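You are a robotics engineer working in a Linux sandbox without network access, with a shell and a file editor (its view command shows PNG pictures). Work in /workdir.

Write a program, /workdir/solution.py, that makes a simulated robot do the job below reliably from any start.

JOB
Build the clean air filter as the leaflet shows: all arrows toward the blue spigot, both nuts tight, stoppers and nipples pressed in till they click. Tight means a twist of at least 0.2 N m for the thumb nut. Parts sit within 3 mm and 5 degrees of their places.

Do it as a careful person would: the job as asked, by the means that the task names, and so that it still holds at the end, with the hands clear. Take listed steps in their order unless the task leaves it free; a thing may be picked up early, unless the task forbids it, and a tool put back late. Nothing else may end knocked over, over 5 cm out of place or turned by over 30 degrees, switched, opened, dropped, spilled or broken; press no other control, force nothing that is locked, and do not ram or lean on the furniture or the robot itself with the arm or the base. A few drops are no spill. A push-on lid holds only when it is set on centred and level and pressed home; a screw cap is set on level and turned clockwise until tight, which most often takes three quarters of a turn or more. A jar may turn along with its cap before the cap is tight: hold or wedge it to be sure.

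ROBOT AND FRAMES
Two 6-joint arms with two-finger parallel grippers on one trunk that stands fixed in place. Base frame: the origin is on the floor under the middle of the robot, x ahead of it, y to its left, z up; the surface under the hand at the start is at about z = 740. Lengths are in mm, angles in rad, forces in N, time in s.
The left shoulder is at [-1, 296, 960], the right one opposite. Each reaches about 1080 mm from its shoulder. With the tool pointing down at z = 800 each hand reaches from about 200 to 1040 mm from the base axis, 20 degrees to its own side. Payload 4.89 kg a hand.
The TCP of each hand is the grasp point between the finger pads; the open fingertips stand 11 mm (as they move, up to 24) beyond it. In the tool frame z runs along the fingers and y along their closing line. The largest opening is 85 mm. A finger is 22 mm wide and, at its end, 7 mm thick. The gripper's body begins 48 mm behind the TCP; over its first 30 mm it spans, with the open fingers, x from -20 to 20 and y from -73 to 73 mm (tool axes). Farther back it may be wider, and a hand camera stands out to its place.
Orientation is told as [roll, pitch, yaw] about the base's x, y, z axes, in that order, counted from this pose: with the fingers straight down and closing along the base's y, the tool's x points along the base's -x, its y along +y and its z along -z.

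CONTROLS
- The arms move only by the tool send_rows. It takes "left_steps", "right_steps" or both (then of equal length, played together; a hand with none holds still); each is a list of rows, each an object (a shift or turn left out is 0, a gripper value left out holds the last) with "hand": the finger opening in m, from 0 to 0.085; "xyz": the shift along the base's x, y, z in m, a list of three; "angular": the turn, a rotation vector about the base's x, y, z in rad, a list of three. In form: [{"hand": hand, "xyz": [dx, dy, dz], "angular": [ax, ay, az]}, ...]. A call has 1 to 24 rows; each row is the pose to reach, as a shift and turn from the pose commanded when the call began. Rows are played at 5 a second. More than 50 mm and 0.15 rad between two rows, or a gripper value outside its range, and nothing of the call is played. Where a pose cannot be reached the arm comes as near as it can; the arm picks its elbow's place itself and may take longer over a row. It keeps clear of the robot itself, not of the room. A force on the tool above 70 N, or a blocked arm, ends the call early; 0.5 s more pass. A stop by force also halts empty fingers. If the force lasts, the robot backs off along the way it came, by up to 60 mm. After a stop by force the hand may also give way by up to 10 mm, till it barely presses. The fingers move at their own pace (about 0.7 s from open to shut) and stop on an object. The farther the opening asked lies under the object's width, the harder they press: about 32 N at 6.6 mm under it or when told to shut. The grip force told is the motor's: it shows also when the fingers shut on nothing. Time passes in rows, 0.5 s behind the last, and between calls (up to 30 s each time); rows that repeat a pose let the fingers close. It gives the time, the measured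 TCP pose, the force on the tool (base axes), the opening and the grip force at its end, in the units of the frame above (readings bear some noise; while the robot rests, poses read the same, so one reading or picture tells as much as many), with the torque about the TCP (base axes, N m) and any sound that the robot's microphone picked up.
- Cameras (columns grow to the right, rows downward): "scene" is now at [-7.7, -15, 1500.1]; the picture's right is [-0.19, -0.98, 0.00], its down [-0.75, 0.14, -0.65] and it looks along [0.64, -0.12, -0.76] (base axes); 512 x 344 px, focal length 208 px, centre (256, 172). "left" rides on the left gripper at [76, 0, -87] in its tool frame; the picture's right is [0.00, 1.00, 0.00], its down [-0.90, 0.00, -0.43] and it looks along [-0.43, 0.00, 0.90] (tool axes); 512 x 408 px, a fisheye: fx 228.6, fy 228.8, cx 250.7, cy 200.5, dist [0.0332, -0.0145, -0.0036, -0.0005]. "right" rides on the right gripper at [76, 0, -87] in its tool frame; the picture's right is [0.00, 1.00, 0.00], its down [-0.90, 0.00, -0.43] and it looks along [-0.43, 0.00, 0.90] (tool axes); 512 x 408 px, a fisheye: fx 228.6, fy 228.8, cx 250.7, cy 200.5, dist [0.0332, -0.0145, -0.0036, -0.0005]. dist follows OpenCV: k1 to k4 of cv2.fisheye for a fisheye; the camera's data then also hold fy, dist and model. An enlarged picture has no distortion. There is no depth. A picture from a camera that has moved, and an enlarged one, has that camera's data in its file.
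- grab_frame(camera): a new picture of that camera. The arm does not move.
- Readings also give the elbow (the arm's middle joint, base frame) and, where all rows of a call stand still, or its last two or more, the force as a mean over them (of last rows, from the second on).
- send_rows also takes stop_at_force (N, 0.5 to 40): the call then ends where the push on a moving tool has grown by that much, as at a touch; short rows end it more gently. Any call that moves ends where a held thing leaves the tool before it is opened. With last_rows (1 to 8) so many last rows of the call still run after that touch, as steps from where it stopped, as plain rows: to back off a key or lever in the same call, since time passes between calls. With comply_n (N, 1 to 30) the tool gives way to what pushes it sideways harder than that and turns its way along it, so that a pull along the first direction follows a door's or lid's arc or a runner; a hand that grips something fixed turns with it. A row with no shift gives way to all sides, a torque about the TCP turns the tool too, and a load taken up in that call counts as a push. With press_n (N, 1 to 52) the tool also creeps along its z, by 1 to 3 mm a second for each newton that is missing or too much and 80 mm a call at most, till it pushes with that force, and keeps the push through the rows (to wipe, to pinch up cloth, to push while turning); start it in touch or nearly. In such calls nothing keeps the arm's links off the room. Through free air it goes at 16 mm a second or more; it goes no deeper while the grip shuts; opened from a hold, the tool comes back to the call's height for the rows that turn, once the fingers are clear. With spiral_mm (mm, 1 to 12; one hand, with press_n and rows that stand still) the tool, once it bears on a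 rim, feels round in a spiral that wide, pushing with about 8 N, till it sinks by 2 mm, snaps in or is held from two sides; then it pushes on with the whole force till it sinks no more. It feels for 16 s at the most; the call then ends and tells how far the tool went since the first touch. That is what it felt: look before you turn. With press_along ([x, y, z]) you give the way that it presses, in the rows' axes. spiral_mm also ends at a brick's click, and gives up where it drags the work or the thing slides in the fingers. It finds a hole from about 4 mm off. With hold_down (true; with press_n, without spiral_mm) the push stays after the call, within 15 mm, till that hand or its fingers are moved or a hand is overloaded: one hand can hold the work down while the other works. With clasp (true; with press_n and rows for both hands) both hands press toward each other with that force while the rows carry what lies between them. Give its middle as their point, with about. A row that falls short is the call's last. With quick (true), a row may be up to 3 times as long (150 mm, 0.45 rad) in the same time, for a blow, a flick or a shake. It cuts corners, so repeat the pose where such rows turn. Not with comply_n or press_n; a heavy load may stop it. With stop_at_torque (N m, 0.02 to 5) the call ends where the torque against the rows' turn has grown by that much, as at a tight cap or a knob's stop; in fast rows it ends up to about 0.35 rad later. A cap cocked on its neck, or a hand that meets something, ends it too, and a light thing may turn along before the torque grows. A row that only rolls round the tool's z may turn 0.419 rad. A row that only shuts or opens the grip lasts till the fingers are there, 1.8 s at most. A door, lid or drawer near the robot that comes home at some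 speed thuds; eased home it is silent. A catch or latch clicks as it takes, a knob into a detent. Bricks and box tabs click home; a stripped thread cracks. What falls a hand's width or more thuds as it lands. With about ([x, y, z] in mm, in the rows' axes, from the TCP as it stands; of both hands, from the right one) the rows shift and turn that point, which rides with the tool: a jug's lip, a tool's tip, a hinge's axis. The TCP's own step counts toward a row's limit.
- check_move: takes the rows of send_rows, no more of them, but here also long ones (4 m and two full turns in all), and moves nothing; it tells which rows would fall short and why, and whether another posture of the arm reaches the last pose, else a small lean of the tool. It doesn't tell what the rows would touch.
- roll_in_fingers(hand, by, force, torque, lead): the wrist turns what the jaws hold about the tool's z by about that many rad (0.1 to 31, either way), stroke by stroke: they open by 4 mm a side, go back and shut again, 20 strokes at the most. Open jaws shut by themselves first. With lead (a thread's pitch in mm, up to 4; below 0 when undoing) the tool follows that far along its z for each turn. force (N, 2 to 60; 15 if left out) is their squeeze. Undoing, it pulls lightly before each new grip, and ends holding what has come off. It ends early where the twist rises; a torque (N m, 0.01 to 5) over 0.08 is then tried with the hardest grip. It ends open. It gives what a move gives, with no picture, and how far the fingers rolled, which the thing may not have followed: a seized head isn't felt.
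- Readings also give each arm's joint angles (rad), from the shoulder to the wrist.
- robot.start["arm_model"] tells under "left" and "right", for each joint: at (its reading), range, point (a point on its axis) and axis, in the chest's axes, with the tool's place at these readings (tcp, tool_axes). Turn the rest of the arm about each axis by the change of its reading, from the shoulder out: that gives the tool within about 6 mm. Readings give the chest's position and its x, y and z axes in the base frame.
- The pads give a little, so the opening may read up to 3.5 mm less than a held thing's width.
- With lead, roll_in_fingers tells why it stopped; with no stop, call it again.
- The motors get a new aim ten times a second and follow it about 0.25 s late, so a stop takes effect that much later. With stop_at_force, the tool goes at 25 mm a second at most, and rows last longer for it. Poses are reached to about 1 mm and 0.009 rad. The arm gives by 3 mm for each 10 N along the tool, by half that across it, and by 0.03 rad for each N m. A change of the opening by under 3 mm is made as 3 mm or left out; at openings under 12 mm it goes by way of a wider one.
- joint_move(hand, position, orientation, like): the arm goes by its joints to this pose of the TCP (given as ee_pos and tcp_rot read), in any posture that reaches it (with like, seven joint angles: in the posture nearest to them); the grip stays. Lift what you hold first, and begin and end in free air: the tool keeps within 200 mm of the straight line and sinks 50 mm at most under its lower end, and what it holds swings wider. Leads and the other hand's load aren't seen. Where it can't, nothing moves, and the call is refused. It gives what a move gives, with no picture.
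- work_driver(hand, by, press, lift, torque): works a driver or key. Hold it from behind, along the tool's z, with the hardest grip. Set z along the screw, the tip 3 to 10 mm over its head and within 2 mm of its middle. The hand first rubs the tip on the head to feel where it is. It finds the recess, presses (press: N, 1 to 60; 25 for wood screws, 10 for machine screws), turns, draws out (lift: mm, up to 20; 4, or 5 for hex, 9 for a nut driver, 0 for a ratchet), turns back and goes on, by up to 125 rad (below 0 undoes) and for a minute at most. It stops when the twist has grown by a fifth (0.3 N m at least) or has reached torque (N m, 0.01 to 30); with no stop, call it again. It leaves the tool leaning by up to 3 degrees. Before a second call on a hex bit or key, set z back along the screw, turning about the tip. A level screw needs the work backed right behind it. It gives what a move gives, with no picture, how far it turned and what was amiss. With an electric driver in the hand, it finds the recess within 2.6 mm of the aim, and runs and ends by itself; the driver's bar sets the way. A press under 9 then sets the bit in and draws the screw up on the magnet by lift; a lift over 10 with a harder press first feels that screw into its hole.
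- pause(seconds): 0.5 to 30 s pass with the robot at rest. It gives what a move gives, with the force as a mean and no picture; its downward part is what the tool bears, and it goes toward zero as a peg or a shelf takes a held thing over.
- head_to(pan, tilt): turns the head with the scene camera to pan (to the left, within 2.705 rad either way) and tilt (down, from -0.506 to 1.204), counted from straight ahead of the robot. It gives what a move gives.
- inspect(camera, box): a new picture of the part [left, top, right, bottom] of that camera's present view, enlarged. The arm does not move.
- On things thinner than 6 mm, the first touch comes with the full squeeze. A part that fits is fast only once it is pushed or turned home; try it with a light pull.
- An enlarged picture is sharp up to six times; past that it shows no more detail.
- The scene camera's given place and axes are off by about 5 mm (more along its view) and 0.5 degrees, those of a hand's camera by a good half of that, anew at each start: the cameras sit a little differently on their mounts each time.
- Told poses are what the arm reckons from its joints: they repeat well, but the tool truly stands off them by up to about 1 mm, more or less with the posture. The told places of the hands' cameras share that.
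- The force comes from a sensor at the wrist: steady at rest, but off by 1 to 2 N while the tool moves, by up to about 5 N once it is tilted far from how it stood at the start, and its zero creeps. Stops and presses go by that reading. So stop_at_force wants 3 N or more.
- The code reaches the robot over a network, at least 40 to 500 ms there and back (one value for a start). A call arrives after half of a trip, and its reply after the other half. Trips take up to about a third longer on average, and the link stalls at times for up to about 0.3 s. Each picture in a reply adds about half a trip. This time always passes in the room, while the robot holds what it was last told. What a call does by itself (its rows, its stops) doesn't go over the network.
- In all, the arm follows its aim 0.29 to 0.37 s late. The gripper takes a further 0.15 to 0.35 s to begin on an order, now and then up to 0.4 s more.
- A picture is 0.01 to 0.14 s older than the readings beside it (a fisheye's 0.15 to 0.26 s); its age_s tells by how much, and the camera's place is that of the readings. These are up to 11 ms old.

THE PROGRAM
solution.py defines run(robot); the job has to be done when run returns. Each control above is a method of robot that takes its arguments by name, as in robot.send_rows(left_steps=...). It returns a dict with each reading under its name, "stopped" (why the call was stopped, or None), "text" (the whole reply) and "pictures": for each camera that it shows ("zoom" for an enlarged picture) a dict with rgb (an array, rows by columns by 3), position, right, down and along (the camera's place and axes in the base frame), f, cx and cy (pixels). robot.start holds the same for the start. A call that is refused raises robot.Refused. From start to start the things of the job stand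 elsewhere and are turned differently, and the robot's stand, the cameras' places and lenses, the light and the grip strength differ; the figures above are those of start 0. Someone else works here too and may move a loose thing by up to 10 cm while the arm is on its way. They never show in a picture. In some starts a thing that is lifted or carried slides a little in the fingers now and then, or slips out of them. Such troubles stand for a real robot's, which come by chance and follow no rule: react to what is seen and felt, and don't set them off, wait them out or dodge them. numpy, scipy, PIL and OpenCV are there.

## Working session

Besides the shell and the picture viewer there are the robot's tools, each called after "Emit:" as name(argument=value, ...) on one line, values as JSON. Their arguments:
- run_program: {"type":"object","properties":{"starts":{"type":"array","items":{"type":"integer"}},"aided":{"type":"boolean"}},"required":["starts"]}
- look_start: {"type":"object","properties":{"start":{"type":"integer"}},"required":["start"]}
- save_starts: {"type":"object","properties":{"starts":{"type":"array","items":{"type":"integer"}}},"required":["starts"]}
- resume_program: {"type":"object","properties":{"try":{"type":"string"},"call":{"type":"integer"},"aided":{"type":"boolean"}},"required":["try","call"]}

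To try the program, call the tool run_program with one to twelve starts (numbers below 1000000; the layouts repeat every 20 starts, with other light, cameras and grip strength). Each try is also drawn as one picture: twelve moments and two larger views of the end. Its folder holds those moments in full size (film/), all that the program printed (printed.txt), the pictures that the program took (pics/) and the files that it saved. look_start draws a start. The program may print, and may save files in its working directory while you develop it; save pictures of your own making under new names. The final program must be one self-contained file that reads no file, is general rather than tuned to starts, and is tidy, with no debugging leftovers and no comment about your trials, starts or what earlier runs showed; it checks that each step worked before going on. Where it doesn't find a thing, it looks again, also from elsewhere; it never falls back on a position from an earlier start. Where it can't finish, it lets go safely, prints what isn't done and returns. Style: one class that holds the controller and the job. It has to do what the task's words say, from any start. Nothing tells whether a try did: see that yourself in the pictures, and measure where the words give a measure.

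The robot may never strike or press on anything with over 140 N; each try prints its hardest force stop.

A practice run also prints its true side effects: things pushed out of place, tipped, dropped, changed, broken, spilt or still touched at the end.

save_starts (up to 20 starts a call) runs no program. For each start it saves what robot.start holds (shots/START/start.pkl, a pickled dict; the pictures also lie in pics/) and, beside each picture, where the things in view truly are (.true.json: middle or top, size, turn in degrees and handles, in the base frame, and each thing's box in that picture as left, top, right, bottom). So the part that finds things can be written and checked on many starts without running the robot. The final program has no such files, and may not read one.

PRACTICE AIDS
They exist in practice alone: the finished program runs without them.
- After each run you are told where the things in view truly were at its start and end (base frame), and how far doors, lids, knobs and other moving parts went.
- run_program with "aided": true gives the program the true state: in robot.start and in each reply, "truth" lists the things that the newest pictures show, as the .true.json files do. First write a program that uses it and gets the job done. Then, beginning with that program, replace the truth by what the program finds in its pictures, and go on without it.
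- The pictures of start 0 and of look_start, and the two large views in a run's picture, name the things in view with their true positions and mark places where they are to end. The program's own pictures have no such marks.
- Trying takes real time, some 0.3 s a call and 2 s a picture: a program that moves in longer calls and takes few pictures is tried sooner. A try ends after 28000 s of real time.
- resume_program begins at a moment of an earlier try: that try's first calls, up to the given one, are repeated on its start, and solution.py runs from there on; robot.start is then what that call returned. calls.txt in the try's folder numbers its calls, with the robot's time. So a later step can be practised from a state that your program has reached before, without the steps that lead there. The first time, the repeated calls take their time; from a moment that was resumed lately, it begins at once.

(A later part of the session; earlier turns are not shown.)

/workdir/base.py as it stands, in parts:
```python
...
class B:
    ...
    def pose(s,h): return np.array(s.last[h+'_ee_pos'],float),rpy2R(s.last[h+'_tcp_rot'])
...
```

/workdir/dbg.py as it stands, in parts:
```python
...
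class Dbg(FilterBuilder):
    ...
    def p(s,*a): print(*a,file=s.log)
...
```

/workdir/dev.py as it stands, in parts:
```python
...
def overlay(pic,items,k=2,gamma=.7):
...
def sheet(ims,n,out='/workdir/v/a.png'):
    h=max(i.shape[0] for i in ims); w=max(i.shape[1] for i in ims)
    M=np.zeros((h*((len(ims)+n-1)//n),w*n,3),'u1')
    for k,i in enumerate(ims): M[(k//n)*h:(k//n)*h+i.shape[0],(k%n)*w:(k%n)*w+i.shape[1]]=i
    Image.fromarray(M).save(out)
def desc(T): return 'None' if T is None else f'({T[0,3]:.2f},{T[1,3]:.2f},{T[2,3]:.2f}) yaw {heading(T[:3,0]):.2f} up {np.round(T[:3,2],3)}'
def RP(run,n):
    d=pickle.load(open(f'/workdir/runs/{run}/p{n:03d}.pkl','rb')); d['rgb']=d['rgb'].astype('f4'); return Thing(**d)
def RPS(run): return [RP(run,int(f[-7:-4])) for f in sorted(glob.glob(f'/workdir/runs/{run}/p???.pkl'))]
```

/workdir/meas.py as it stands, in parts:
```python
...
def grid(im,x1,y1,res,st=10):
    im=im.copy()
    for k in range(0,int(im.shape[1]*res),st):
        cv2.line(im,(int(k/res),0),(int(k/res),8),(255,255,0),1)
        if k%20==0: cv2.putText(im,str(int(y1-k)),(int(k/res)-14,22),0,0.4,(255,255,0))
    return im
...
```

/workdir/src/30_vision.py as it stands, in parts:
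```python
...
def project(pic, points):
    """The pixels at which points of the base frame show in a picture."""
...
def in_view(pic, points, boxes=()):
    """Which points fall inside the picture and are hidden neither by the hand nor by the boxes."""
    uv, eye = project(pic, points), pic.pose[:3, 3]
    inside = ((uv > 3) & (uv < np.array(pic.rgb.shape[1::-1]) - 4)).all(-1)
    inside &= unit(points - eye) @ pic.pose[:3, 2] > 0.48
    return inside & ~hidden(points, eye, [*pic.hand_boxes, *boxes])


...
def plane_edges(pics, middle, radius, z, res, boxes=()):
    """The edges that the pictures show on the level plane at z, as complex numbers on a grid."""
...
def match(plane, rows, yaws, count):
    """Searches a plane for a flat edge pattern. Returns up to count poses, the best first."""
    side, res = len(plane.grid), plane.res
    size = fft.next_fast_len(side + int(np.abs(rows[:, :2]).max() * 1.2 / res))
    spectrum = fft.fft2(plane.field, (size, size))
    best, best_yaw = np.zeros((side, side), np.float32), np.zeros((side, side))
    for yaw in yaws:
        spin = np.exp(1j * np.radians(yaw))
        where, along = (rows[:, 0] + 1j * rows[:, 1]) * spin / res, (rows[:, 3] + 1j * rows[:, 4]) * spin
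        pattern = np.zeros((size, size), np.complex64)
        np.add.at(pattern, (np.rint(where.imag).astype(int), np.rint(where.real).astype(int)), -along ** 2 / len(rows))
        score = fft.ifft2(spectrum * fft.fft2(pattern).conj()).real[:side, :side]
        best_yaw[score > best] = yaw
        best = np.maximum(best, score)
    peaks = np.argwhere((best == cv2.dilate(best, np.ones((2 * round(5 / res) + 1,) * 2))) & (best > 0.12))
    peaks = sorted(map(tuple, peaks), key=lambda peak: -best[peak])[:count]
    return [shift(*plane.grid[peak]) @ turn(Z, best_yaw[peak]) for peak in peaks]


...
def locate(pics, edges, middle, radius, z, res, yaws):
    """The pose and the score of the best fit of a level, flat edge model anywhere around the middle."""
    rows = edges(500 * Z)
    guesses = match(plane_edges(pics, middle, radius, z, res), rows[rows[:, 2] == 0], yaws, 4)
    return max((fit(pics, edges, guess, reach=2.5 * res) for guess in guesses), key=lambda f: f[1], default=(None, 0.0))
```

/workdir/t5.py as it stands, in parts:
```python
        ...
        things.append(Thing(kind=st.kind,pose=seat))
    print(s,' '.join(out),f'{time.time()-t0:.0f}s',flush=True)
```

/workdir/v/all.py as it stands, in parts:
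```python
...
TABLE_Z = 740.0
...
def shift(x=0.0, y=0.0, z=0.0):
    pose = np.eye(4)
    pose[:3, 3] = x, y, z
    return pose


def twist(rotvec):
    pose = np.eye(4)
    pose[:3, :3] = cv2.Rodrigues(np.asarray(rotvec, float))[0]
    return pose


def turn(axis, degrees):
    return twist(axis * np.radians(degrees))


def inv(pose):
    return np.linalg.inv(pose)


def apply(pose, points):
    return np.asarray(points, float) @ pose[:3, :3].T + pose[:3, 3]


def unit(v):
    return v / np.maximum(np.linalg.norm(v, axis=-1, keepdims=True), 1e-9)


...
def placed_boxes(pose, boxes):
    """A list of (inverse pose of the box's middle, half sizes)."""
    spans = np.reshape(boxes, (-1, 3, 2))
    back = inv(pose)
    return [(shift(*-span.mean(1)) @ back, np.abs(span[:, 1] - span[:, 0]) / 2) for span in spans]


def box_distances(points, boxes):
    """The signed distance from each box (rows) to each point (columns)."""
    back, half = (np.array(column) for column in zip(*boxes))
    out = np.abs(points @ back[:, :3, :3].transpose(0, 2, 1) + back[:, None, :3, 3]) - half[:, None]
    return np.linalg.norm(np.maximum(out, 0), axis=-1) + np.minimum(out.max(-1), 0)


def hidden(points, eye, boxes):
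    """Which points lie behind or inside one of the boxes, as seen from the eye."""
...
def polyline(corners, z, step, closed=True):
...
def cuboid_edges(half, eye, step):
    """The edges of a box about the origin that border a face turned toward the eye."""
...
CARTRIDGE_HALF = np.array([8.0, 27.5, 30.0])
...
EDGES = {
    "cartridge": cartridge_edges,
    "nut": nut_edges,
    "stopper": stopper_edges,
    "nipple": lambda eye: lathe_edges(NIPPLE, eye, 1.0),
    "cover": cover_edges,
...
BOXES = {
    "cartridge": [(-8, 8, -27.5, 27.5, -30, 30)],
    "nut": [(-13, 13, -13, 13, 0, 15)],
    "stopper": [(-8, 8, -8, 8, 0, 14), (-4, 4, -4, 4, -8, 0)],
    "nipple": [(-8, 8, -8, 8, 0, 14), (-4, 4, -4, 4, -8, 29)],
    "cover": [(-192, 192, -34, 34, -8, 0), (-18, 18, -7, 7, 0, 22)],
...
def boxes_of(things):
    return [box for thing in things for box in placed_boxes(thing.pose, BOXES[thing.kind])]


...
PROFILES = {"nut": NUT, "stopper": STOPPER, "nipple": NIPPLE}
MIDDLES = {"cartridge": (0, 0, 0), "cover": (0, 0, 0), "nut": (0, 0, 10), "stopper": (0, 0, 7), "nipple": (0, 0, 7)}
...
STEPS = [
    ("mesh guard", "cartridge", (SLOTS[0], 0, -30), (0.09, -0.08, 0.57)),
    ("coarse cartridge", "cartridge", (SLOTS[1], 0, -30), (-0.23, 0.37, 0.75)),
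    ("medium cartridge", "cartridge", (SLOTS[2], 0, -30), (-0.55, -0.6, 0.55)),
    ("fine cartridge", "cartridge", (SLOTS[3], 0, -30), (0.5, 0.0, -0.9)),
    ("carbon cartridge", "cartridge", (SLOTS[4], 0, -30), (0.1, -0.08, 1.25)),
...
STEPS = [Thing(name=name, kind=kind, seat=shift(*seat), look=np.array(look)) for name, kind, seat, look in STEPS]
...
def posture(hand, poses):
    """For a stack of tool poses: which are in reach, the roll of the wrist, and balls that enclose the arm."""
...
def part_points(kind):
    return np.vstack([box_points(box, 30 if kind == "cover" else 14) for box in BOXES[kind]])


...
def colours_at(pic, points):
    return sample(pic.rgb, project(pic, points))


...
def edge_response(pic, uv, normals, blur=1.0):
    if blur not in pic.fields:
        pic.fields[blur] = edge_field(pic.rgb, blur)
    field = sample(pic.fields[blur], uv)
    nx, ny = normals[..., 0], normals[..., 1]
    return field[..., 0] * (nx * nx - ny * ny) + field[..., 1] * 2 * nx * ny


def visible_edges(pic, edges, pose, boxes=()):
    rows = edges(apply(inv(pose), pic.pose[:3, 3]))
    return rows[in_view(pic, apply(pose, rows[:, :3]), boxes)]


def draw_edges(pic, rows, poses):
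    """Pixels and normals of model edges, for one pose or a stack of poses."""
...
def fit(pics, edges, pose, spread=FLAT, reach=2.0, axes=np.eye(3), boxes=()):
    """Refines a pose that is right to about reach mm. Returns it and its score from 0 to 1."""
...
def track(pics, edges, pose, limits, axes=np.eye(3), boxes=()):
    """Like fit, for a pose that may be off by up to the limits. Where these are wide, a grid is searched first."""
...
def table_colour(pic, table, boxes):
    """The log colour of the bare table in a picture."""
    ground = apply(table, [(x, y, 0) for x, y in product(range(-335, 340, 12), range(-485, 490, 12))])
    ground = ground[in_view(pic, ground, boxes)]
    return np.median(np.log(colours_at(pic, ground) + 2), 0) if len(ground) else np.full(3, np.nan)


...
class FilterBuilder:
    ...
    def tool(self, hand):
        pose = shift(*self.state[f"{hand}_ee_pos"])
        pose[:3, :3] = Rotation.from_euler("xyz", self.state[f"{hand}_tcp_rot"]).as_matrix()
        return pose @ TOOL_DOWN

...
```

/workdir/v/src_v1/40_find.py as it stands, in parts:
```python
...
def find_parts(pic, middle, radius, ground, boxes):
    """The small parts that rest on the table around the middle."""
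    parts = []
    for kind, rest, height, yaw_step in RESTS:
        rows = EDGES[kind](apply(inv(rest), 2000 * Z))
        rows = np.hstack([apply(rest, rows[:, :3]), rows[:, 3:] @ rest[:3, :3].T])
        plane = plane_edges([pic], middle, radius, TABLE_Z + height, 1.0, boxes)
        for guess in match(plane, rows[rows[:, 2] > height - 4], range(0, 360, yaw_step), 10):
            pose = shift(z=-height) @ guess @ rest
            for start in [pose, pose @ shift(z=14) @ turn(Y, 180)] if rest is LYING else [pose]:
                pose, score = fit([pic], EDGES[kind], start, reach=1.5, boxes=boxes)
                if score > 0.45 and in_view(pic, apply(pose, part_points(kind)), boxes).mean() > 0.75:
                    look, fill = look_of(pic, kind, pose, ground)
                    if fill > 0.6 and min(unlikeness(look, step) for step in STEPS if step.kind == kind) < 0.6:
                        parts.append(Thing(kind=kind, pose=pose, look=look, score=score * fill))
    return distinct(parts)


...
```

View /workdir/v/a.png

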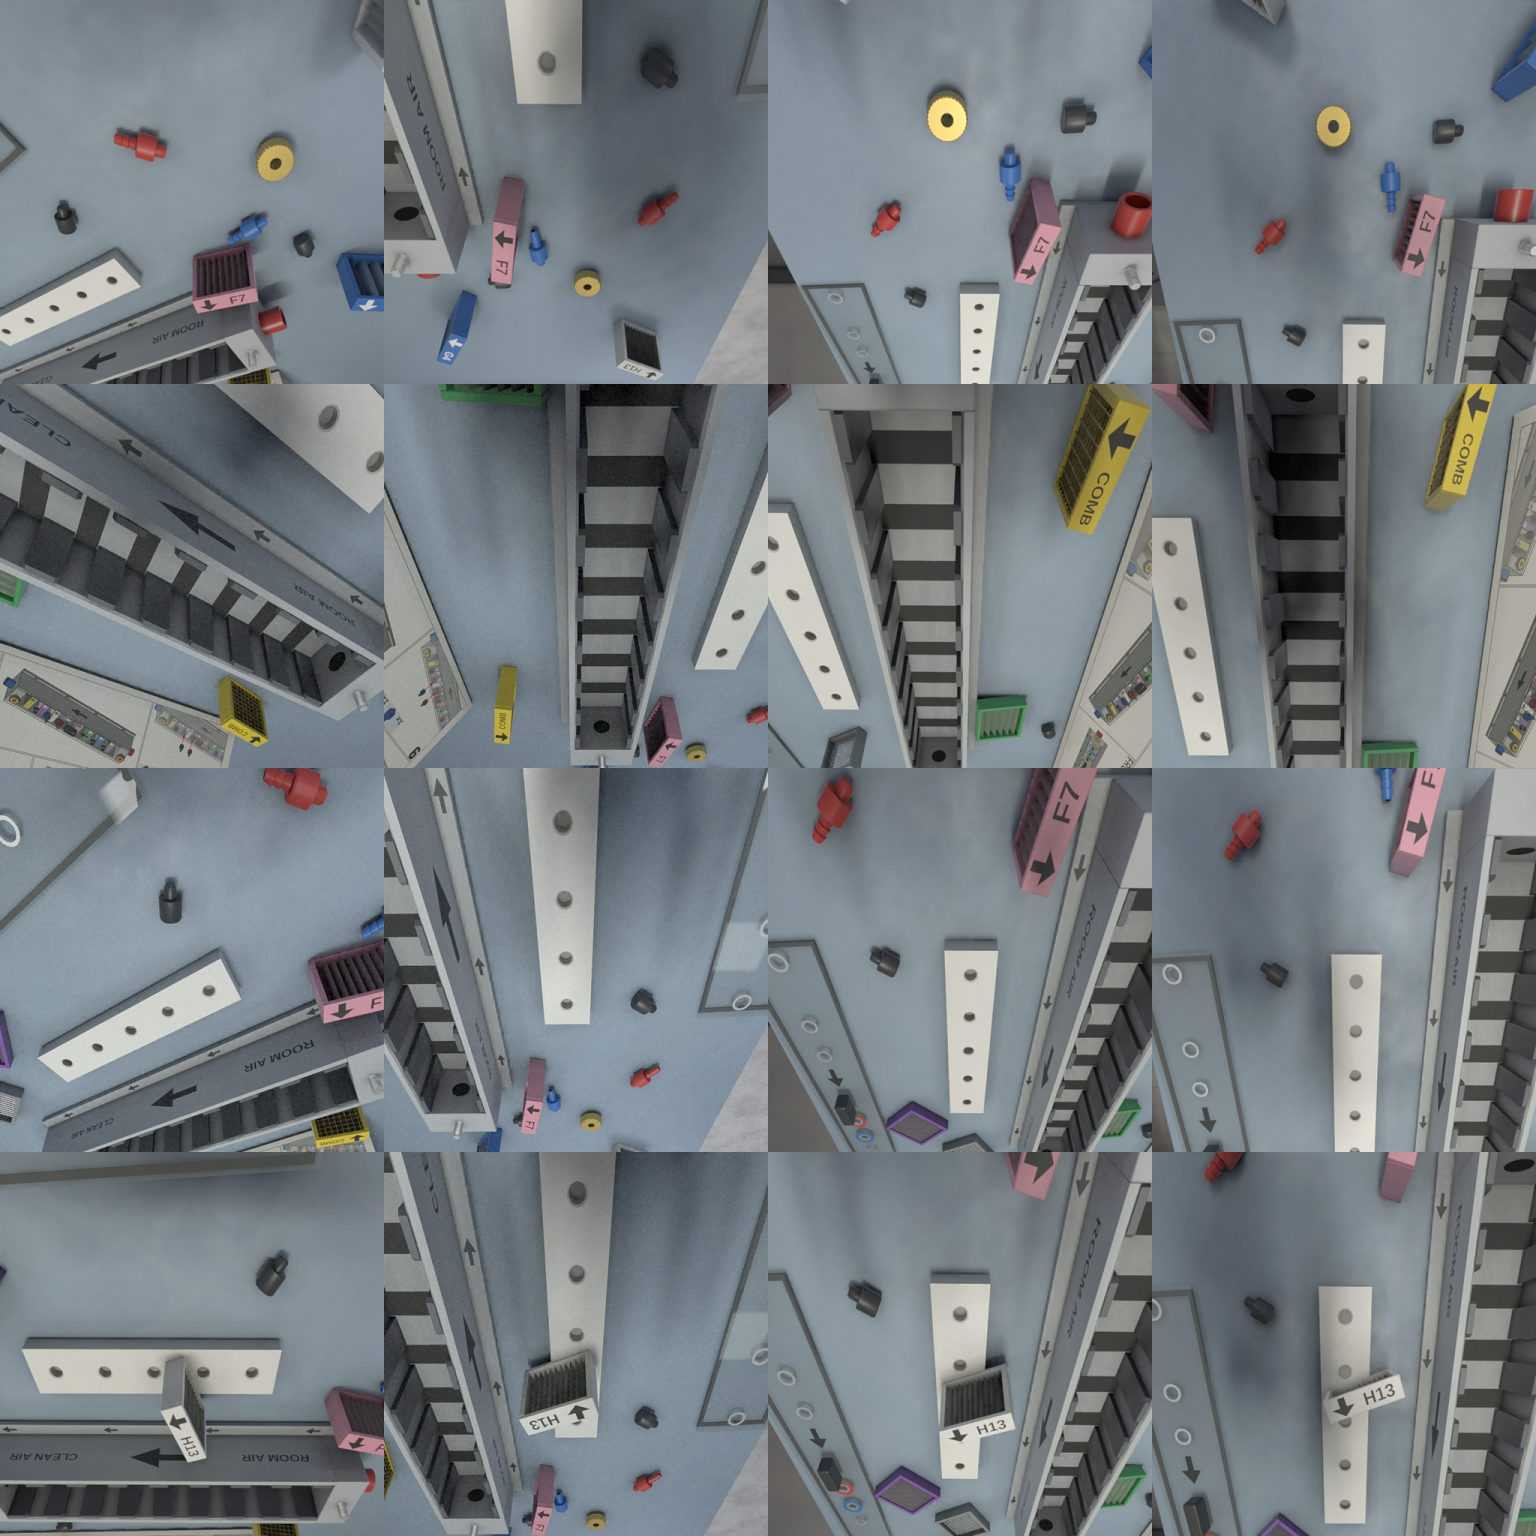

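```bash
cd /workdir; python - <<'E'
import re
s=open('src/30_vision.py').read()
s=s.replace('''    """Searches a plane for a flat edge pattern. Returns up to count poses, the best first."""''','''    """Searches a plane for a flat edge pattern. Returns up to count poses with their scores, the best first."""''')
s=s.replace("return [shift(*plane.grid[peak]) @ turn(Z, best_yaw[peak]) for peak in peaks]","return [(shift(*plane.grid[peak]) @ turn(Z, best_yaw[peak]), best[peak]) for peak in peaks]")
s=s.replace("for guess in guesses), key=lambda f: f[1], default","for guess, _ in guesses), key=lambda f: f[1], default")
open('src/30_vision.py','w').write(s)
s=open('src/40_find.py').read()
s=s.replace("for guess in match(plane","for guess, _ in match(plane")
open('src/40_find.py','w').write(s)
E
cat > t7.py <<'E'
from dev import *
import sys
def swing(a,b):
    axis=np.cross(a,b); return twist(unit(axis)*np.arctan2(np.linalg.norm(axis),a@b))
def outline(kind):
    return (lambda eye: cuboid_edges(CARTRIDGE_HALF,eye,2.0)) if kind=='cartridge' else EDGES[kind]
def sightings(pic,kind,middle,radius):
    if kind in PROFILES: sides,res,hs=[turn(X,a) for a in range(0,181,15)],1.0,(12,75)
    else: sides,res,hs=[turn(X,a)@turn(Z,b) for a in range(0,91,15) for b in np.arange(0,180,15/np.sin(np.radians(a+1)))],2.0,(12,45,85)
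    found=[]
    for h in hs:
        plane=plane_edges([pic],middle,radius,TABLE_Z+h,res)
        for side in sides:
            side=side@shift(*np.negative(MIDDLES[kind]))
            rows=outline(kind)(apply(inv(side),330*Z)); pts=apply(side,rows[:,:3]); d=rows[:,3:]@side[:3,:3].T
            flat=np.hypot(d[:,0],d[:,1]); keep=np.cumsum(flat)//1>np.r_[-1,np.cumsum(flat)[:-1]//1]
            rows=np.hstack([pts*330/(330-pts[:,2:]),unit(d*(1,1,0))])[keep]
            for g,sc in match(plane,rows,range(0,360,12),3):
                P=shift(*g[:3,3])@swing(Z,unit(pic.pose[:3,3]-g[:3,3]))@shift(*-g[:3,3])@g@side
                found.append((sc*len(rows)**.3,P))
    return sorted(found,key=lambda f:-f[0])
def records(run):
    for l in open(f'runs/{run}/log.txt'):
        if l.startswith('DROP'):
            w=l.split('[')[0].split(); a,b=int(w[-2]),int(w[-1]); name=' '.join(w[1:-2])
            yield name,[RP(run,n) for n in range(a,b+1)]
if __name__=='__main__':
  for run in sys.argv[1:]:
    for name,pics in records(run):
        kind=[s.kind for s in STEPS if s.name==name][0]
        if kind!='cartridge': continue
        top=pics[-1]; t=[t for t in top.truth if t['name']==name]
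        if not t: print(name,'no truth'); continue
        t=t[0]; c=np.array(t['centre']); 
        if not in_view(top,c[None])[0]: print(name,'out',c-top.point); continue
        t0=time.time(); S=sightings(top,kind,top.point,150); uv=project(top,c)
        r=[i for i,(sc,P) in enumerate(S) if np.linalg.norm(project(top,P[:3,3])-uv)<10]
        print(name,c,t['tilt'],'rank',r[:4],'of',len(S),[round(float(S[i][0]),2) for i in r[:1]],round(float(S[0][0]),2),f'{time.time()-t0:.1f}s',flush=True)
E
python t7.py 012_start2 012_start5 > v/o1 & python t7.py 012_start7 012_start16 > v/o2; wait; cat v/o1 v/o2
```

```text
fine cartridge [630.  52. 770.] 0 rank [9, 10, 54, 55] of 504 [1.96] 2.06 4.2s
medium cartridge out [  44.48 -153.18  -18.  ]
safety cartridge out [ -56.39 -203.27  -22.  ]
absolute cartridge [ 605. -104.  786.] 0 rank [] of 504 [] 2.01 4.2s
coarse cartridge [ 517. -256.  764.] 90 rank [53, 74, 88, 106] of 504 [1.53] 2.03 3.4s
carbon cartridge [ 699. -161.  775.] 90 rank [] of 504 [] 2.13 3.0s
coarse cartridge [ 547. -147.  761.] 82 rank [6, 10, 11, 12] of 504 [1.83] 1.94 3.7s
medium cartridge [ 440. -450.  767.] 90 rank [] of 504 [] 2.03 4.0s
fine cartridge [756. 109. 770.] 0 rank [386, 478] of 504 [1.16] 2.18 3.8s
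absolute cartridge [605.  35. 767.] 90 rank [9, 31, 42, 104] of 504 [1.85] 1.97 3.5s
mesh guard [ 631. -255.  767.] 90 rank [17, 18, 33, 42] of 504 [1.83] 2.13 3.4s
carbon cartridge [609. -43. 786.] 0 rank [] of 504 [] 2.0 3.6s
medium cartridge [593.  58. 748.] 90 rank [178, 200, 303, 311] of 504 [1.39] 2.16 3.1s
carbon cartridge [625.  36. 763.] 93 rank [] of 504 [] 1.75 4.1s
flow straightener [ 639. -125.  766.] 47 rank [1, 2, 34, 36] of 504 [2.37] 2.38 4.0s
mesh guard [476.  31. 756.] 90 rank [10, 16, 18, 19] of 504 [1.66] 1.84 3.0s
safety cartridge [627. -75. 782.] 30 rank [303, 357, 367, 371] of 504 [1.14] 1.74 3.7s
carbon cartridge [697.  38. 776.] 90 rank [] of 504 [] 1.89 4.6s
medium cartridge [622. 106. 752.] 93 rank [36, 48, 50, 119] of 504 [1.64] 1.87 3.8s
fine cartridge out [ 59.05 161.03 -22.  ]
absolute cartridge [802.  -7. 770.] 0 rank [] of 504 [] 1.89 3.5s
mesh guard [ 516. -187.  755.] 103 rank [87, 97, 119, 152] of 504 [1.58] 2.02 3.7s
flow straightener [549. -56. 757.] 107 rank [0, 1, 2, 3] of 504 [2.25] 2.25 3.9s
safety cartridge [617.  50. 757.] 70 rank [356] of 504 [1.11] 1.94 3.7s
```

```bash
cd /workdir; cat > t7.py <<'E'
from dev import *
import sys
def swing(a,b):
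    axis=np.cross(a,b); return twist(unit(axis)*np.arctan2(np.linalg.norm(axis),a@b))
def outline(kind):
    return (lambda eye: cuboid_edges(CARTRIDGE_HALF,eye,2.0)) if kind=='cartridge' else EDGES[kind]
def novelty(pic,grid,boxes,ground,step):
    """1 where the picture shows the bare table's place or the step's colour, little where known things are."""
    eye=pic.pose[:3,3]; floor=eye+(grid-eye)*(TABLE_Z+1-eye[2])/(grid[...,2:]-eye[2])
    known=hidden(floor,eye,[(b,h+2.5) for b,h in boxes])
    tint=cv2.GaussianBlur(np.log(colours_at(pic,grid)+8),(0,0),.7)-ground
    chroma=tint[...,[0,2]]-tint[...,1:2]
    own=np.linalg.norm(chroma-step.look[:2],axis=-1)+.1<np.minimum(np.linalg.norm(chroma-(.1,-.1),axis=-1),np.linalg.norm(chroma,axis=-1))
    return np.where(~known|(cv2.dilate(own.astype('u1'),np.ones((5,5)))>0),1,.35).astype('f4')
def sightings(pic,step,middle,radius,boxes,ground):
    kind=step.kind
    if kind in PROFILES: sides,res,hs=[turn(X,a) for a in range(0,181,15)],1.0,(12,75)
    else: sides,res,hs=[turn(X,a)@turn(Z,b) for a in range(0,91,15) for b in np.arange(0,180,15/np.sin(np.radians(a+1)))],2.0,(12,45,85)
    found=[]
    for h in hs:
        plane=plane_edges([pic],middle,radius,TABLE_Z+h,res); plane.field*=novelty(pic,plane.grid,boxes,ground,step)
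        for side in sides:
            side=side@shift(*np.negative(MIDDLES[kind]))
            rows=outline(kind)(apply(inv(side),330*Z)); pts=apply(side,rows[:,:3]); d=rows[:,3:]@side[:3,:3].T
            flat=np.hypot(d[:,0],d[:,1]); keep=np.cumsum(flat)//1>np.r_[-1,np.cumsum(flat)[:-1]//1]
            rows=np.hstack([pts*330/(330-pts[:,2:]),unit(d*(1,1,0))])[keep]
            for g,sc in match(plane,rows,range(0,360,12),4):
                P=shift(*g[:3,3])@swing(Z,unit(pic.pose[:3,3]-g[:3,3]))@shift(*-g[:3,3])@g@side
                found.append((sc*len(rows)**.3,P))
    return sorted(found,key=lambda f:-f[0])
def records(run):
    for l in open(f'runs/{run}/log.txt'):
        if l.startswith('DROP'):
            w=l.split('[')[0].split(); a,b=int(w[-2]),int(w[-1]); name=' '.join(w[1:-2])
            yield name,[RP(run,n) for n in range(a,b+1)]
def scene(top):
    things=[Thing(kind=k,pose=v) for k,v in top.fixtures.items() if k!='table']+[Thing(**t) for t in top.loose]
    return things
if __name__=='__main__':
  for run in sys.argv[1:]:
    for name,pics in records(run):
        step=[s for s in STEPS if s.name==name][0]; kind=step.kind
        if kind!='cartridge': continue
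        top=pics[-1]; t=[t for t in top.truth if t['name']==name]
        if not t: print(name,'no truth'); continue
        t=t[0]; c=np.array(t['centre']); 
        if not in_view(top,c[None])[0]: continue
        boxes=boxes_of(scene(top)); ground=table_colour(top,top.fixtures['table'],boxes)
        t0=time.time(); S=sightings(top,step,top.point,170,boxes,ground); uv=project(top,c)
        r=[i for i,(sc,P) in enumerate(S) if np.linalg.norm(project(top,P[:3,3])-uv)<10]
        print(name,c,t['tilt'],uv.round(),'rank',r[:4],'of',len(S),[round(float(S[i][0]),2) for i in r[:1]],round(float(S[0][0]),2),f'{time.time()-t0:.1f}s',flush=True)
E
python t7.py 012_start2 012_start5 > v/o1 & python t7.py 012_start7 012_start16 > v/o2; wait; cat v/o1 v/o2
```

```text
fine cartridge [630.  52. 770.] 0 [351. 309.] rank [0, 1, 11, 13] of 672 [1.92] 1.92 5.2s
absolute cartridge [ 605. -104.  786.] 0 [280. 322.] rank [24, 26, 33, 42] of 590 [1.03] 1.53 4.3s
coarse cartridge [ 517. -256.  764.] 90 [304. 409.] rank [4, 5, 6, 7] of 672 [1.5] 1.7 4.3s
carbon cartridge [ 699. -161.  775.] 90 [265. 279.] rank [] of 543 [] 1.56 4.1s
coarse cartridge [ 547. -147.  761.] 82 [255. 391.] rank [1, 5, 6, 7] of 670 [1.77] 1.77 4.8s
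medium cartridge [ 440. -450.  767.] 90 [350. 476.] rank [15, 20, 21, 30] of 672 [1.29] 1.52 4.5s
fine cartridge [756. 109. 770.] 0 [284.  88.] rank [31, 42, 66, 81] of 662 [1.18] 1.68 4.4s
absolute cartridge [605.  35. 767.] 90 [206. 123.] rank [5, 20, 21, 33] of 668 [1.83] 1.91 4.4s
mesh guard [ 631. -255.  767.] 90 [331. 305.] rank [0, 1, 2, 4] of 652 [1.77] 1.77 4.4s
carbon cartridge [609. -43. 786.] 0 [209. 259.] rank [] of 665 [] 1.79 3.2s
medium cartridge [593.  58. 748.] 90 [258. 278.] rank [7, 9, 10, 13] of 645 [1.41] 1.75 5.1s
carbon cartridge [625.  36. 763.] 93 [280. 195.] rank [19, 25, 36, 38] of 569 [0.96] 1.38 4.6s
flow straightener [ 639. -125.  766.] 47 [218. 283.] rank [0, 1, 2, 3] of 650 [2.35] 2.35 5.1s
mesh guard [476.  31. 756.] 90 [269. 133.] rank [229, 254] of 670 [0.84] 1.57 4.8s
safety cartridge [627. -75. 782.] 30 [326. 362.] rank [2, 6, 7, 8] of 660 [1.37] 1.43 4.1s
carbon cartridge [697.  38. 776.] 90 [396. 112.] rank [] of 421 [] 1.42 4.6s
medium cartridge [622. 106. 752.] 93 [185. 292.] rank [8, 9, 10, 11] of 672 [1.6] 1.79 4.2s
absolute cartridge [802.  -7. 770.] 0 [278. 401.] rank [8, 14, 23, 52] of 622 [1.3] 1.69 4.4s
mesh guard [ 516. -187.  755.] 103 [233. 401.] rank [1, 2, 13, 27] of 631 [1.3] 1.3 4.4s
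flow straightener [549. -56. 757.] 107 [275. 392.] rank [0, 1, 2, 3] of 672 [2.2] 2.2 3.2s
safety cartridge [617.  50. 757.] 70 [276. 275.] rank [12, 18, 23, 24] of 661 [1.36] 1.62 3.4s
```

```bash
cd /workdir; cat > t8.py <<'E'
from t7 import *
def support(pics,edges,pose,ray,offs,blur,boxes):
    poses=np.array([shift(*(ray*o))@pose for o in offs]); tot=np.zeros(len(offs)); n=0
    for pic in pics:
        rows=visible_edges(pic,edges,pose,boxes)[::2]
        if len(rows): tot+=edge_response(pic,*draw_edges(pic,rows,poses),blur).sum(1); n+=len(rows)
    return poses[tot.argmax()],tot.max()/(n+30*len(pics))
def plausible(kind,pose,boxes):
    gap=box_distances(apply(pose,part_points(kind)),boxes).min()
    return -4.5<gap<5
def find_fallen(pics,step,middle,radius,things,ground,table):
    kind=step.kind; top=pics[-1]; boxes=boxes_of(things); solid=boxes_of(t for t in things if t.kind!='cover')
    S=sightings(top,step,middle,radius,boxes,ground)[:NC]; edges=outline(kind); C=[]
    for sc,P in S:
        C.append(support(pics,edges,P,unit(top.pose[:3,3]-P[:3,3]),np.arange(-24,25,3),3.0,solid))
    C.sort(key=lambda c:-c[1]); out=[]; seen=[]
    for P,sc in C:
        if len(seen)>=50: break
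        if box_distances(apply(P,part_points(kind)),boxes+table).min()<-12: continue
        seen.append(P)
        P,s=fit(pics,edges,P,(5,5,5,8,8,8),4,boxes=solid); P,s=fit(pics,edges,P,(3,3,3,4,4,4),1.5,boxes=solid)
        vis=np.mean([len(visible_edges(p,edges,P,solid))/len(edges(apply(inv(P),p.pose[:3,3]))) for p in pics])
        out.append(Thing(kind=kind,pose=P,score=s*min(1,.5+vis),raw=s,vis=vis,ok=plausible(kind,P,boxes+table),rank=len(seen)))
    return sorted(out,key=lambda t:-t.score)
NC=400
if __name__=='__main__':
  for run in sys.argv[1:]:
    for name,pics in records(run):
        step=[s for s in STEPS if s.name==name][0]; kind=step.kind
        if kind!='cartridge': continue
        top=pics[-1]; t=[t for t in top.truth if t['name']==name]
        if not t: continue
        t=t[0]; c=np.array(t['centre']); 
        if not in_view(top,c[None])[0]: continue
        things=scene(top); ground=table_colour(top,top.fixtures['table'],boxes_of(things)); table=placed_boxes(top.fixtures['table'],BOXES['table'][:1])
        t0=time.time(); F=find_fallen(pics,step,top.point,170,things,ground,table)
        cs=np.array([x['centre'] for x in top.truth if x['size']==[16,55,60]])
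        good=[f for f in F if np.linalg.norm(f.pose[:3,3]-c)<3.5]; bad=[f for f in F if f.ok and np.linalg.norm(f.pose[:3,3]-cs,axis=1).min()>3.5]
        print(f'{run[9:]:2s} {name[:6]}',c,t['tilt'],'GOOD',[(round(f.score,2),round(float(f.vis),2),bool(f.ok),f.rank) for f in good[:1]],'BAD',[(round(f.score,2),int(np.linalg.norm(f.pose[:3,3]-cs,axis=1).min())) for f in bad[:2]],f'{time.time()-t0:.0f}s',flush=True)
E
python t8.py 012_start2 012_start5 012_start4 012_start19 > v/o1 & python t8.py 012_start7 012_start16 012_start9 012_start11 > v/o2; wait; cat v/o1 v/o2
```

```text
2  fine c [630.  52. 770.] 0 GOOD [(0.78, 1.0, True, 25)] BAD [(0.67, 3), (0.57, 3)] 18s
2  absolu [ 605. -104.  786.] 0 GOOD [(0.73, 0.88, True, 32)] BAD [(0.58, 3), (0.58, 3)] 16s
2  coarse [ 517. -256.  764.] 90 GOOD [(0.88, 1.0, False, 3)] BAD [(0.63, 6), (0.63, 6)] 13s
2  carbon [ 699. -161.  775.] 90 GOOD [] BAD [(np.float64(0.65), 7), (0.6, 11)] 13s
5  coarse [ 547. -147.  761.] 82 GOOD [(0.85, 0.97, True, 2)] BAD [(0.57, 5), (0.54, 163)] 16s
5  medium [ 440. -450.  767.] 90 GOOD [(0.86, 0.8, True, 7)] BAD [(0.53, 74), (0.52, 8)] 17s
5  fine c [756. 109. 770.] 0 GOOD [(0.73, 0.9, True, 47)] BAD [(0.51, 6), (0.51, 6)] 14s
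5  absolu [605.  35. 767.] 90 GOOD [(0.71, 1.0, True, 11)] BAD [(0.5, 18), (0.5, 9)] 15s
5  mesh g [ 631. -255.  767.] 90 GOOD [(0.76, 0.89, True, 11)] BAD [(0.51, 10), (0.5, 9)] 14s
5  carbon [609. -43. 786.] 0 GOOD [] BAD [(0.65, 4), (0.61, 3)] 16s
4  mesh g [ 681. -110.  761.] 88 GOOD [] BAD [(0.59, 4), (0.5, 63)] 15s
4  carbon [586. 176. 767.] 90 GOOD [] BAD [(np.float64(0.47), 134), (np.float64(0.47), 129)] 16s
4  safety [ 656. -267.  770.] 0 GOOD [(0.79, 0.95, True, 32)] BAD [(0.59, 3), (0.59, 3)] 16s
4  absolu [ 593. -212.  752.] 95 GOOD [(0.59, 1.0, True, 8)] BAD [(0.61, 4), (0.58, 3)] 16s
4  medium [871. -54. 748.] 90 GOOD [(0.85, 0.87, True, 5)] BAD [(0.72, 3), (0.72, 3)] 16s
19 carbon [813.  58. 748.] 90 GOOD [(0.82, 0.88, True, 4)] BAD [(0.62, 3), (0.62, 3)] 16s
19 safety [ 540. -319.  756.] 80 GOOD [(0.51, 0.99, True, 10)] BAD [(0.54, 5), (0.53, 7)] 16s
19 flow s [ 596. -125.  764.] 90 GOOD [(0.84, 0.91, True, 7)] BAD [(0.58, 6), (0.5, 7)] 16s
19 absolu [593. -28. 786.] 0 GOOD [] BAD [(0.6, 6), (0.52, 13)] 12s
7  medium [593.  58. 748.] 90 GOOD [(0.41, 0.95, False, 37)] BAD [(0.54, 7), (0.49, 4)] 18s
7  carbon [625.  36. 763.] 93 GOOD [(0.69, 0.98, True, 17)] BAD [(0.5, 4), (0.48, 17)] 16s
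7  flow s [ 639. -125.  766.] 47 GOOD [(0.84, 0.7, True, 28)] BAD [(0.65, 14), (0.56, 4)] 13s
7  mesh g [476.  31. 756.] 90 GOOD [] BAD [(0.55, 71), (0.52, 5)] 15s
7  safety [627. -75. 782.] 30 GOOD [(0.73, 0.99, True, 21)] BAD [(0.65, 3), (0.63, 3)] 15s
16 carbon [697.  38. 776.] 90 GOOD [] BAD [(0.46, 85), (0.41, 69)] 17s
16 medium [622. 106. 752.] 93 GOOD [(0.5, 0.89, False, 20)] BAD [(0.65, 4), (0.46, 4)] 15s
16 absolu [802.  -7. 770.] 0 GOOD [(0.75, 1.0, True, 9)] BAD [(0.58, 4), (0.56, 5)] 15s
16 mesh g [ 516. -187.  755.] 103 GOOD [(0.49, 1.0, False, 3)] BAD [(0.5, 8), (0.48, 111)] 15s
16 flow s [549. -56. 757.] 107 GOOD [(0.64, 1.0, True, 3)] BAD [(0.53, 170), (0.52, 56)] 15s
16 safety [617.  50. 757.] 70 GOOD [(0.51, 0.9, False, 43)] BAD [(0.53, 9), (0.52, 6)] 16s
9  fine c [769. -62. 756.] 74 GOOD [(0.6, 0.75, False, 11)] BAD [(0.33, 52), (0.33, 52)] 19s
9  carbon [ 561. -126.  762.] 78 GOOD [(0.78, 0.96, True, 9)] BAD [(np.float64(0.6), 195), (np.float64(0.6), 195)] 17s
9  mesh g [800. -14. 764.] 90 GOOD [] BAD [(0.52, 6), (0.44, 9)] 15s
9  safety [ 454. -101.  754.] 96 GOOD [(0.73, 0.73, True, 1)] BAD [(0.6, 3), (0.59, 4)] 14s
9  flow s [ 690. -156.  817.] 90 GOOD [(0.83, 0.93, True, 4)] BAD [(0.6, 5), (0.6, 5)] 15s
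11 mesh g [539. -92. 762.] 90 GOOD [(0.69, 0.75, True, 7)] BAD [(np.float64(0.58), 158), (0.57, 7)] 16s
11 coarse [458. -45. 770.] 0 GOOD [(0.69, 1.0, True, 41)] BAD [(0.59, 7), (0.56, 6)] 14s
```

```bash
cd /workdir; cat > v/l.py <<'E'
from t7 import *
import collections
acc=collections.defaultdict(list); ims=[]
for run in ('011_start1','011_start25'):
  P=RPS(run)
  for p in P:
    if p.held and p.held[0]=='cartridge' and p.radius==45:
        T,sc=track([p],EDGES['cartridge'],p.tool@p.held[1],(10,1.5,12,2,16,2),(p.tool@turn(Y,-35))[:3,:3])
        if len(ims)<4: ims.append(overlay(p,[],.75))
for name,pics in [r for run in ('012_start5','012_start2','012_start4') for r in records(run)]:
    for p in pics:
        for t in p.loose:
            if t['kind']!='cartridge': continue
            T,sc=fit([p],EDGES['cartridge'],t['pose'])
            eye=apply(inv(T),p.pose[:3,3])
            if sc>.7 and abs(unit(eye)[0])>.35 and in_view(p,apply(T,part_points('cartridge'))).all():
                x=8*np.sign(eye[0])
                for d in np.arange(0,7,.5):
                    for nm,seg in (('top',[(x,-20,30-d),(x,20,30-d)]),('bot',[(x,-20,d-30),(x,20,d-30)]),('s1',[(x,27.5-d,-20),(x,27.5-d,20)]),('s2',[(x,d-27.5,-20),(x,d-27.5,20)])):
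                        acc[nm,d].append(edge_response(p,*draw_edges(p,polyline(seg,0,1,False),T)).mean())
                if len(ims)<12:
                    u,v=project(p,T[:3,3]).astype(int); q=cv2.getRectSubPix(p.rgb,(128,128),(int(u),int(v))); ims.append(overlay(Thing(rgb=q),[],3))
for nm in ('top','bot','s1','s2'): print(nm,np.array([np.mean(acc[nm,d]) for d in np.arange(0,7,.5)]),len(acc[nm,0]))
sheet(ims,4)
E
python -c "exec(open('v/l.py').read())"
```

```text
top [0.63 0.67 0.62 0.5  0.4  0.37 0.39 0.42 0.39 0.33 0.24 0.16 0.09 0.05] 9
bot [0.69 0.72 0.66 0.54 0.39 0.26 0.22 0.21 0.2  0.16 0.14 0.17 0.23 0.31] 9
s1 [0.71 0.66 0.51 0.36 0.27 0.24 0.3  0.4  0.44 0.34 0.19 0.1  0.07 0.05] 9
s2 [0.56 0.51 0.36 0.22 0.15 0.17 0.25 0.33 0.35 0.3  0.2  0.09 0.01 0.01] 9
```

View /workdir/v/a.png

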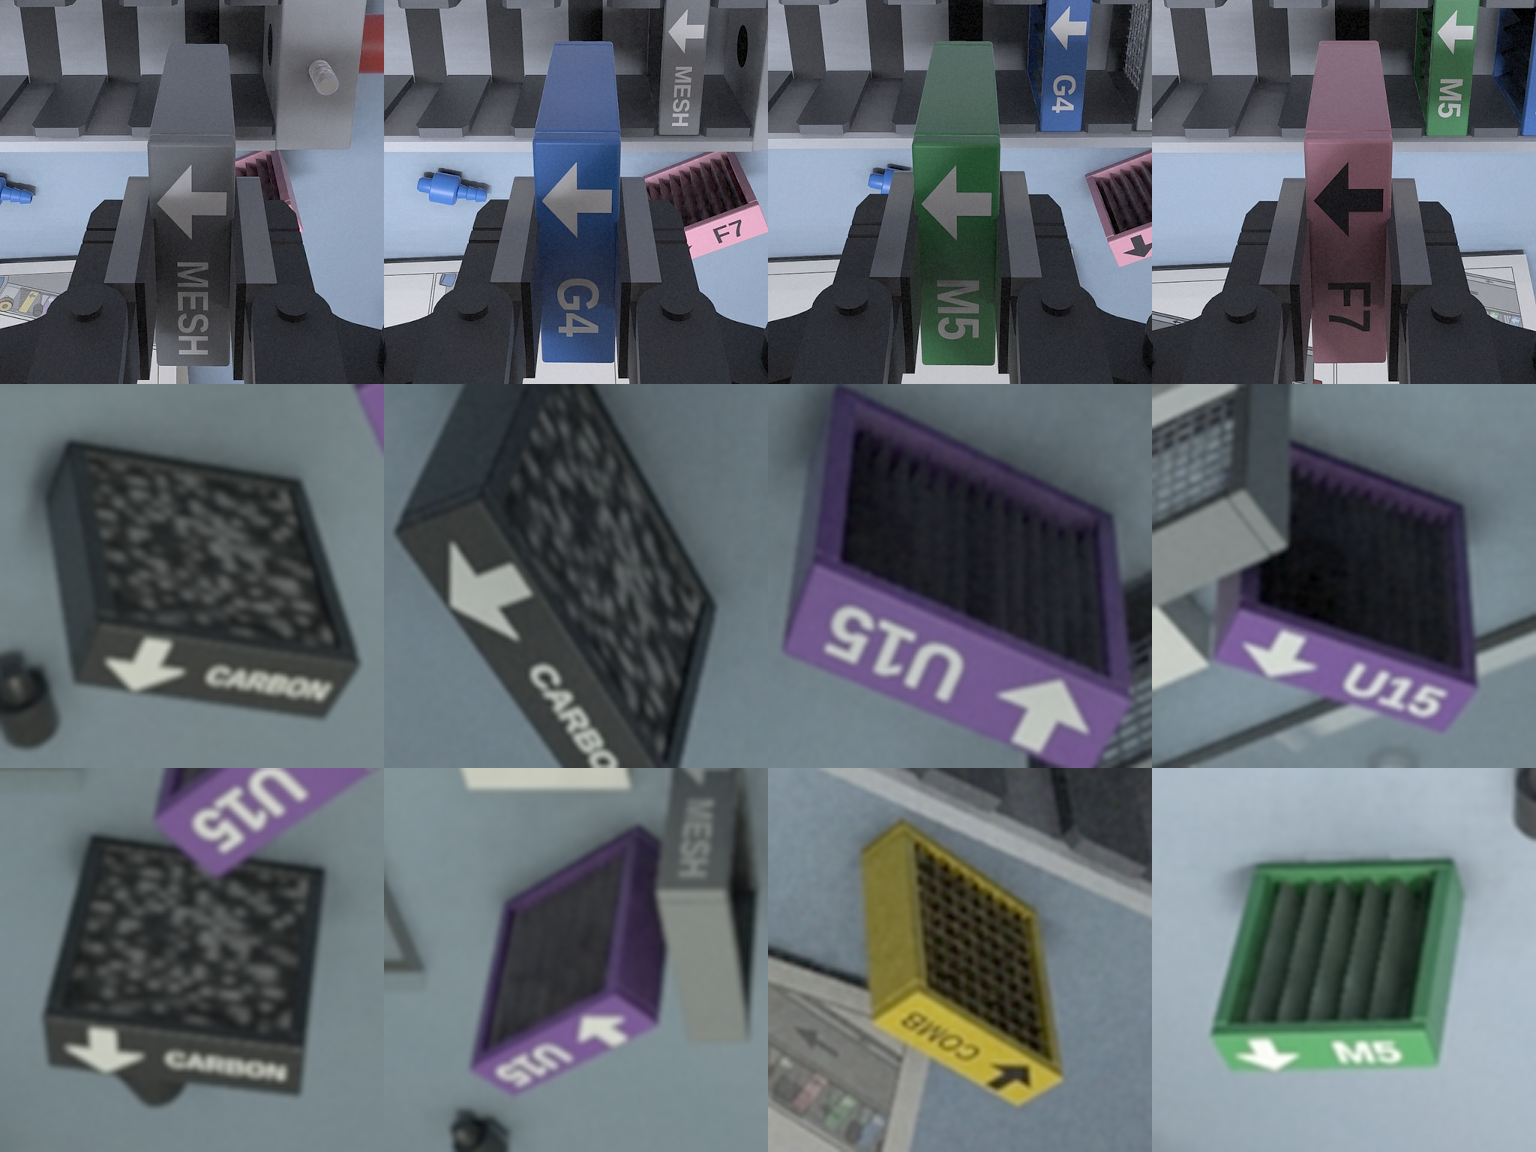

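```bash
cd /workdir; tail -32 runs/012_start11/log.txt | cut -c1-330 | head -16; tail -12 runs/012_start11/calls.txt; ls runs/012_start11 | grep -v pkl; python - <<'E'
exec(open('/workdir/dev.py').read())
p=RPS('012_start11')[-1]; print(desc(p.tool),p.hand,posture('left',p.tool[None])[:2])
E
grep -h "ERR\|fell short\|falls\|short" runs/012_*/log.txt runs/011_*/log.txt | grep -v "left arm falls short" | cut -c1-200 | sed 's/#[0-9]* t[0-9.]*//' | sort | uniq -c | sort -rn | head -20
```

```text
   #115 t216.4 send_rows ['left hand out of reach, approached as far as the arm can: row 1 (row 1: the arm would meet the other arm; short by 20.0 mm and 0.0 rad)']
   #116 t218.0 send_rows ['left hand out of reach, approached as far as the arm can: row 1 (row 1: the arm would meet the other arm; short by 45.0 mm and 0.087 rad)']
   #117 t218.9 send_rows ['left hand out of reach, approached as far as the arm can: row 1 (row 1: the arm would meet the other arm; short by 45.0 mm and 0.087 rad)']
   #118 t219.7 send_rows ['left hand out of reach, approached as far as the arm can: row 1 (row 1: the arm would meet the other arm; short by 45.0 mm and 0.087 rad)']
ERR safety cartridge the left arm falls short
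   #119 t220.5 send_rows ['left hand out of reach, approached as far as the arm can: row 1 (row 1: the arm would meet the other arm; short by 20.0 mm and 0.0 rad)']
   #120 t222.5 send_rows ['left hand out of reach, approached as far as the arm can: row 1 (row 1: the arm would meet the other arm; short by 36.0 mm and 0.14 rad)']
   #121 t223.4 send_rows ['left hand out of reach, approached as far as the arm can: row 1 (row 1: the arm would meet the other arm; short by 36.0 mm and 0.14 rad)']
   #122 t224.2 send_rows ['left hand out of reach, approached as far as the arm can: row 1 (row 1: the arm would meet the other arm; short by 36.0 mm and 0.14 rad)']
ERR flow straightener the left arm falls short
   #123 t225.1 send_rows ['left hand out of reach, approached as far as the arm can: row 1 (row 1: the arm would meet the other arm; short by 20.0 mm and 0.0 rad)']
   #124 t226.2 send_rows ['left hand out of reach, approached as far as the arm can: row 1 (row 1: the arm would meet the other arm; short by 45.0 mm and 0.087 rad)']
   #125 t227.0 send_rows ['left hand out of reach, approached as far as the arm can: row 1 (row 1: the arm would meet the other arm; short by 45.0 mm and 0.087 rad)']
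   #126 t227.8 send_rows ['left hand out of reach, approached as far as the arm can: row 1 (row 1: the arm would meet the other arm; short by 45.0 mm and 0.087 rad)']
ERR stopper the left arm falls short
   #127 t228.7 send_rows ['left hand out of reach, approached as far as the arm can: row 1 (row 1: the arm would meet the other arm; short by 20.0 mm and 0.0 rad)']
128 230.2 s send_rows
129 231.1 s send_rows
130 231.9 s send_rows
131 232.8 s send_rows
132 236.7 s send_rows
133 237.5 s send_rows
134 238.4 s send_rows
135 239.2 s send_rows
136 240.6 s send_rows
137 241.4 s send_rows
138 242.2 s send_rows
139 243.1 s send_rows
calls.txt
film
film.png
log.txt
pics
printed.txt
solution.py
(424.80,-325.40,979.40) yaw -149.92 up [ 0.43  0.25 -0.87] left (array([ True]), array([1.63]))
     11     send_rows ['left hand out of reach, approached as far as the arm can: row 1 (row 1: the arm would meet the other arm; short by 45.0 mm and 0.087 rad)']
      8     send_rows ['left hand out of reach, approached as far as the arm can: row 1 (row 1: the arm would meet the other arm; short by 20.0 mm and 0.0 rad)']
      3     send_rows ['left hand out of reach, approached as far as the arm can: row 1 (row 1: the arm would meet the other arm; short by 44.0 mm and 0.087 rad)']
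      3     send_rows ['left hand out of reach, approached as far as the arm can: row 1 (row 1: the arm would meet the other arm; short by 40.0 mm and 0.14 rad)']
      3     send_rows ['left hand out of reach, approached as far as the arm can: row 1 (row 1: the arm would meet the other arm; short by 39.0 mm and 0.087 rad)']
      3     send_rows ['left hand out of reach, approached as far as the arm can: row 1 (row 1: the arm would meet the other arm; short by 36.0 mm and 0.14 rad)']
      2 ERR stopper the left arm has no clear way
      2 ERR stopper the fingers met something on their way down
      2 ERR fine cartridge the left arm has no clear way
      2 ERR coarse cartridge it is no longer where it was
      2 ERR absolute cartridge the left arm has no clear way
      1 ERR mesh guard the left arm has no clear way
      1 ERR mesh guard it is no longer where it was
      1 ERR flow straightener the left arm has no clear way
      1 ERR coarse cartridge the left arm has no clear way
      1 ERR coarse cartridge stopped in row 8 (left hand): the held thing left the tool; the commanded pose is now the measured one
      1 ERR blue nipple the left arm has no clear way
      1 ERR blue nipple it is no longer where it was
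      1     send_rows ['left hand out of reach, approached as far as the arm can: row 5 (row 5: joint 3 at its end (1 is at the shoulder); short by 5.0 mm and 0.0 rad)', 'heard: thud']
      1     send_rows ['left hand out of reach, approached as far as the arm can: row 3 (row 3: the arm would meet the other arm; short by 18.0 mm and 0.035 rad)']
```

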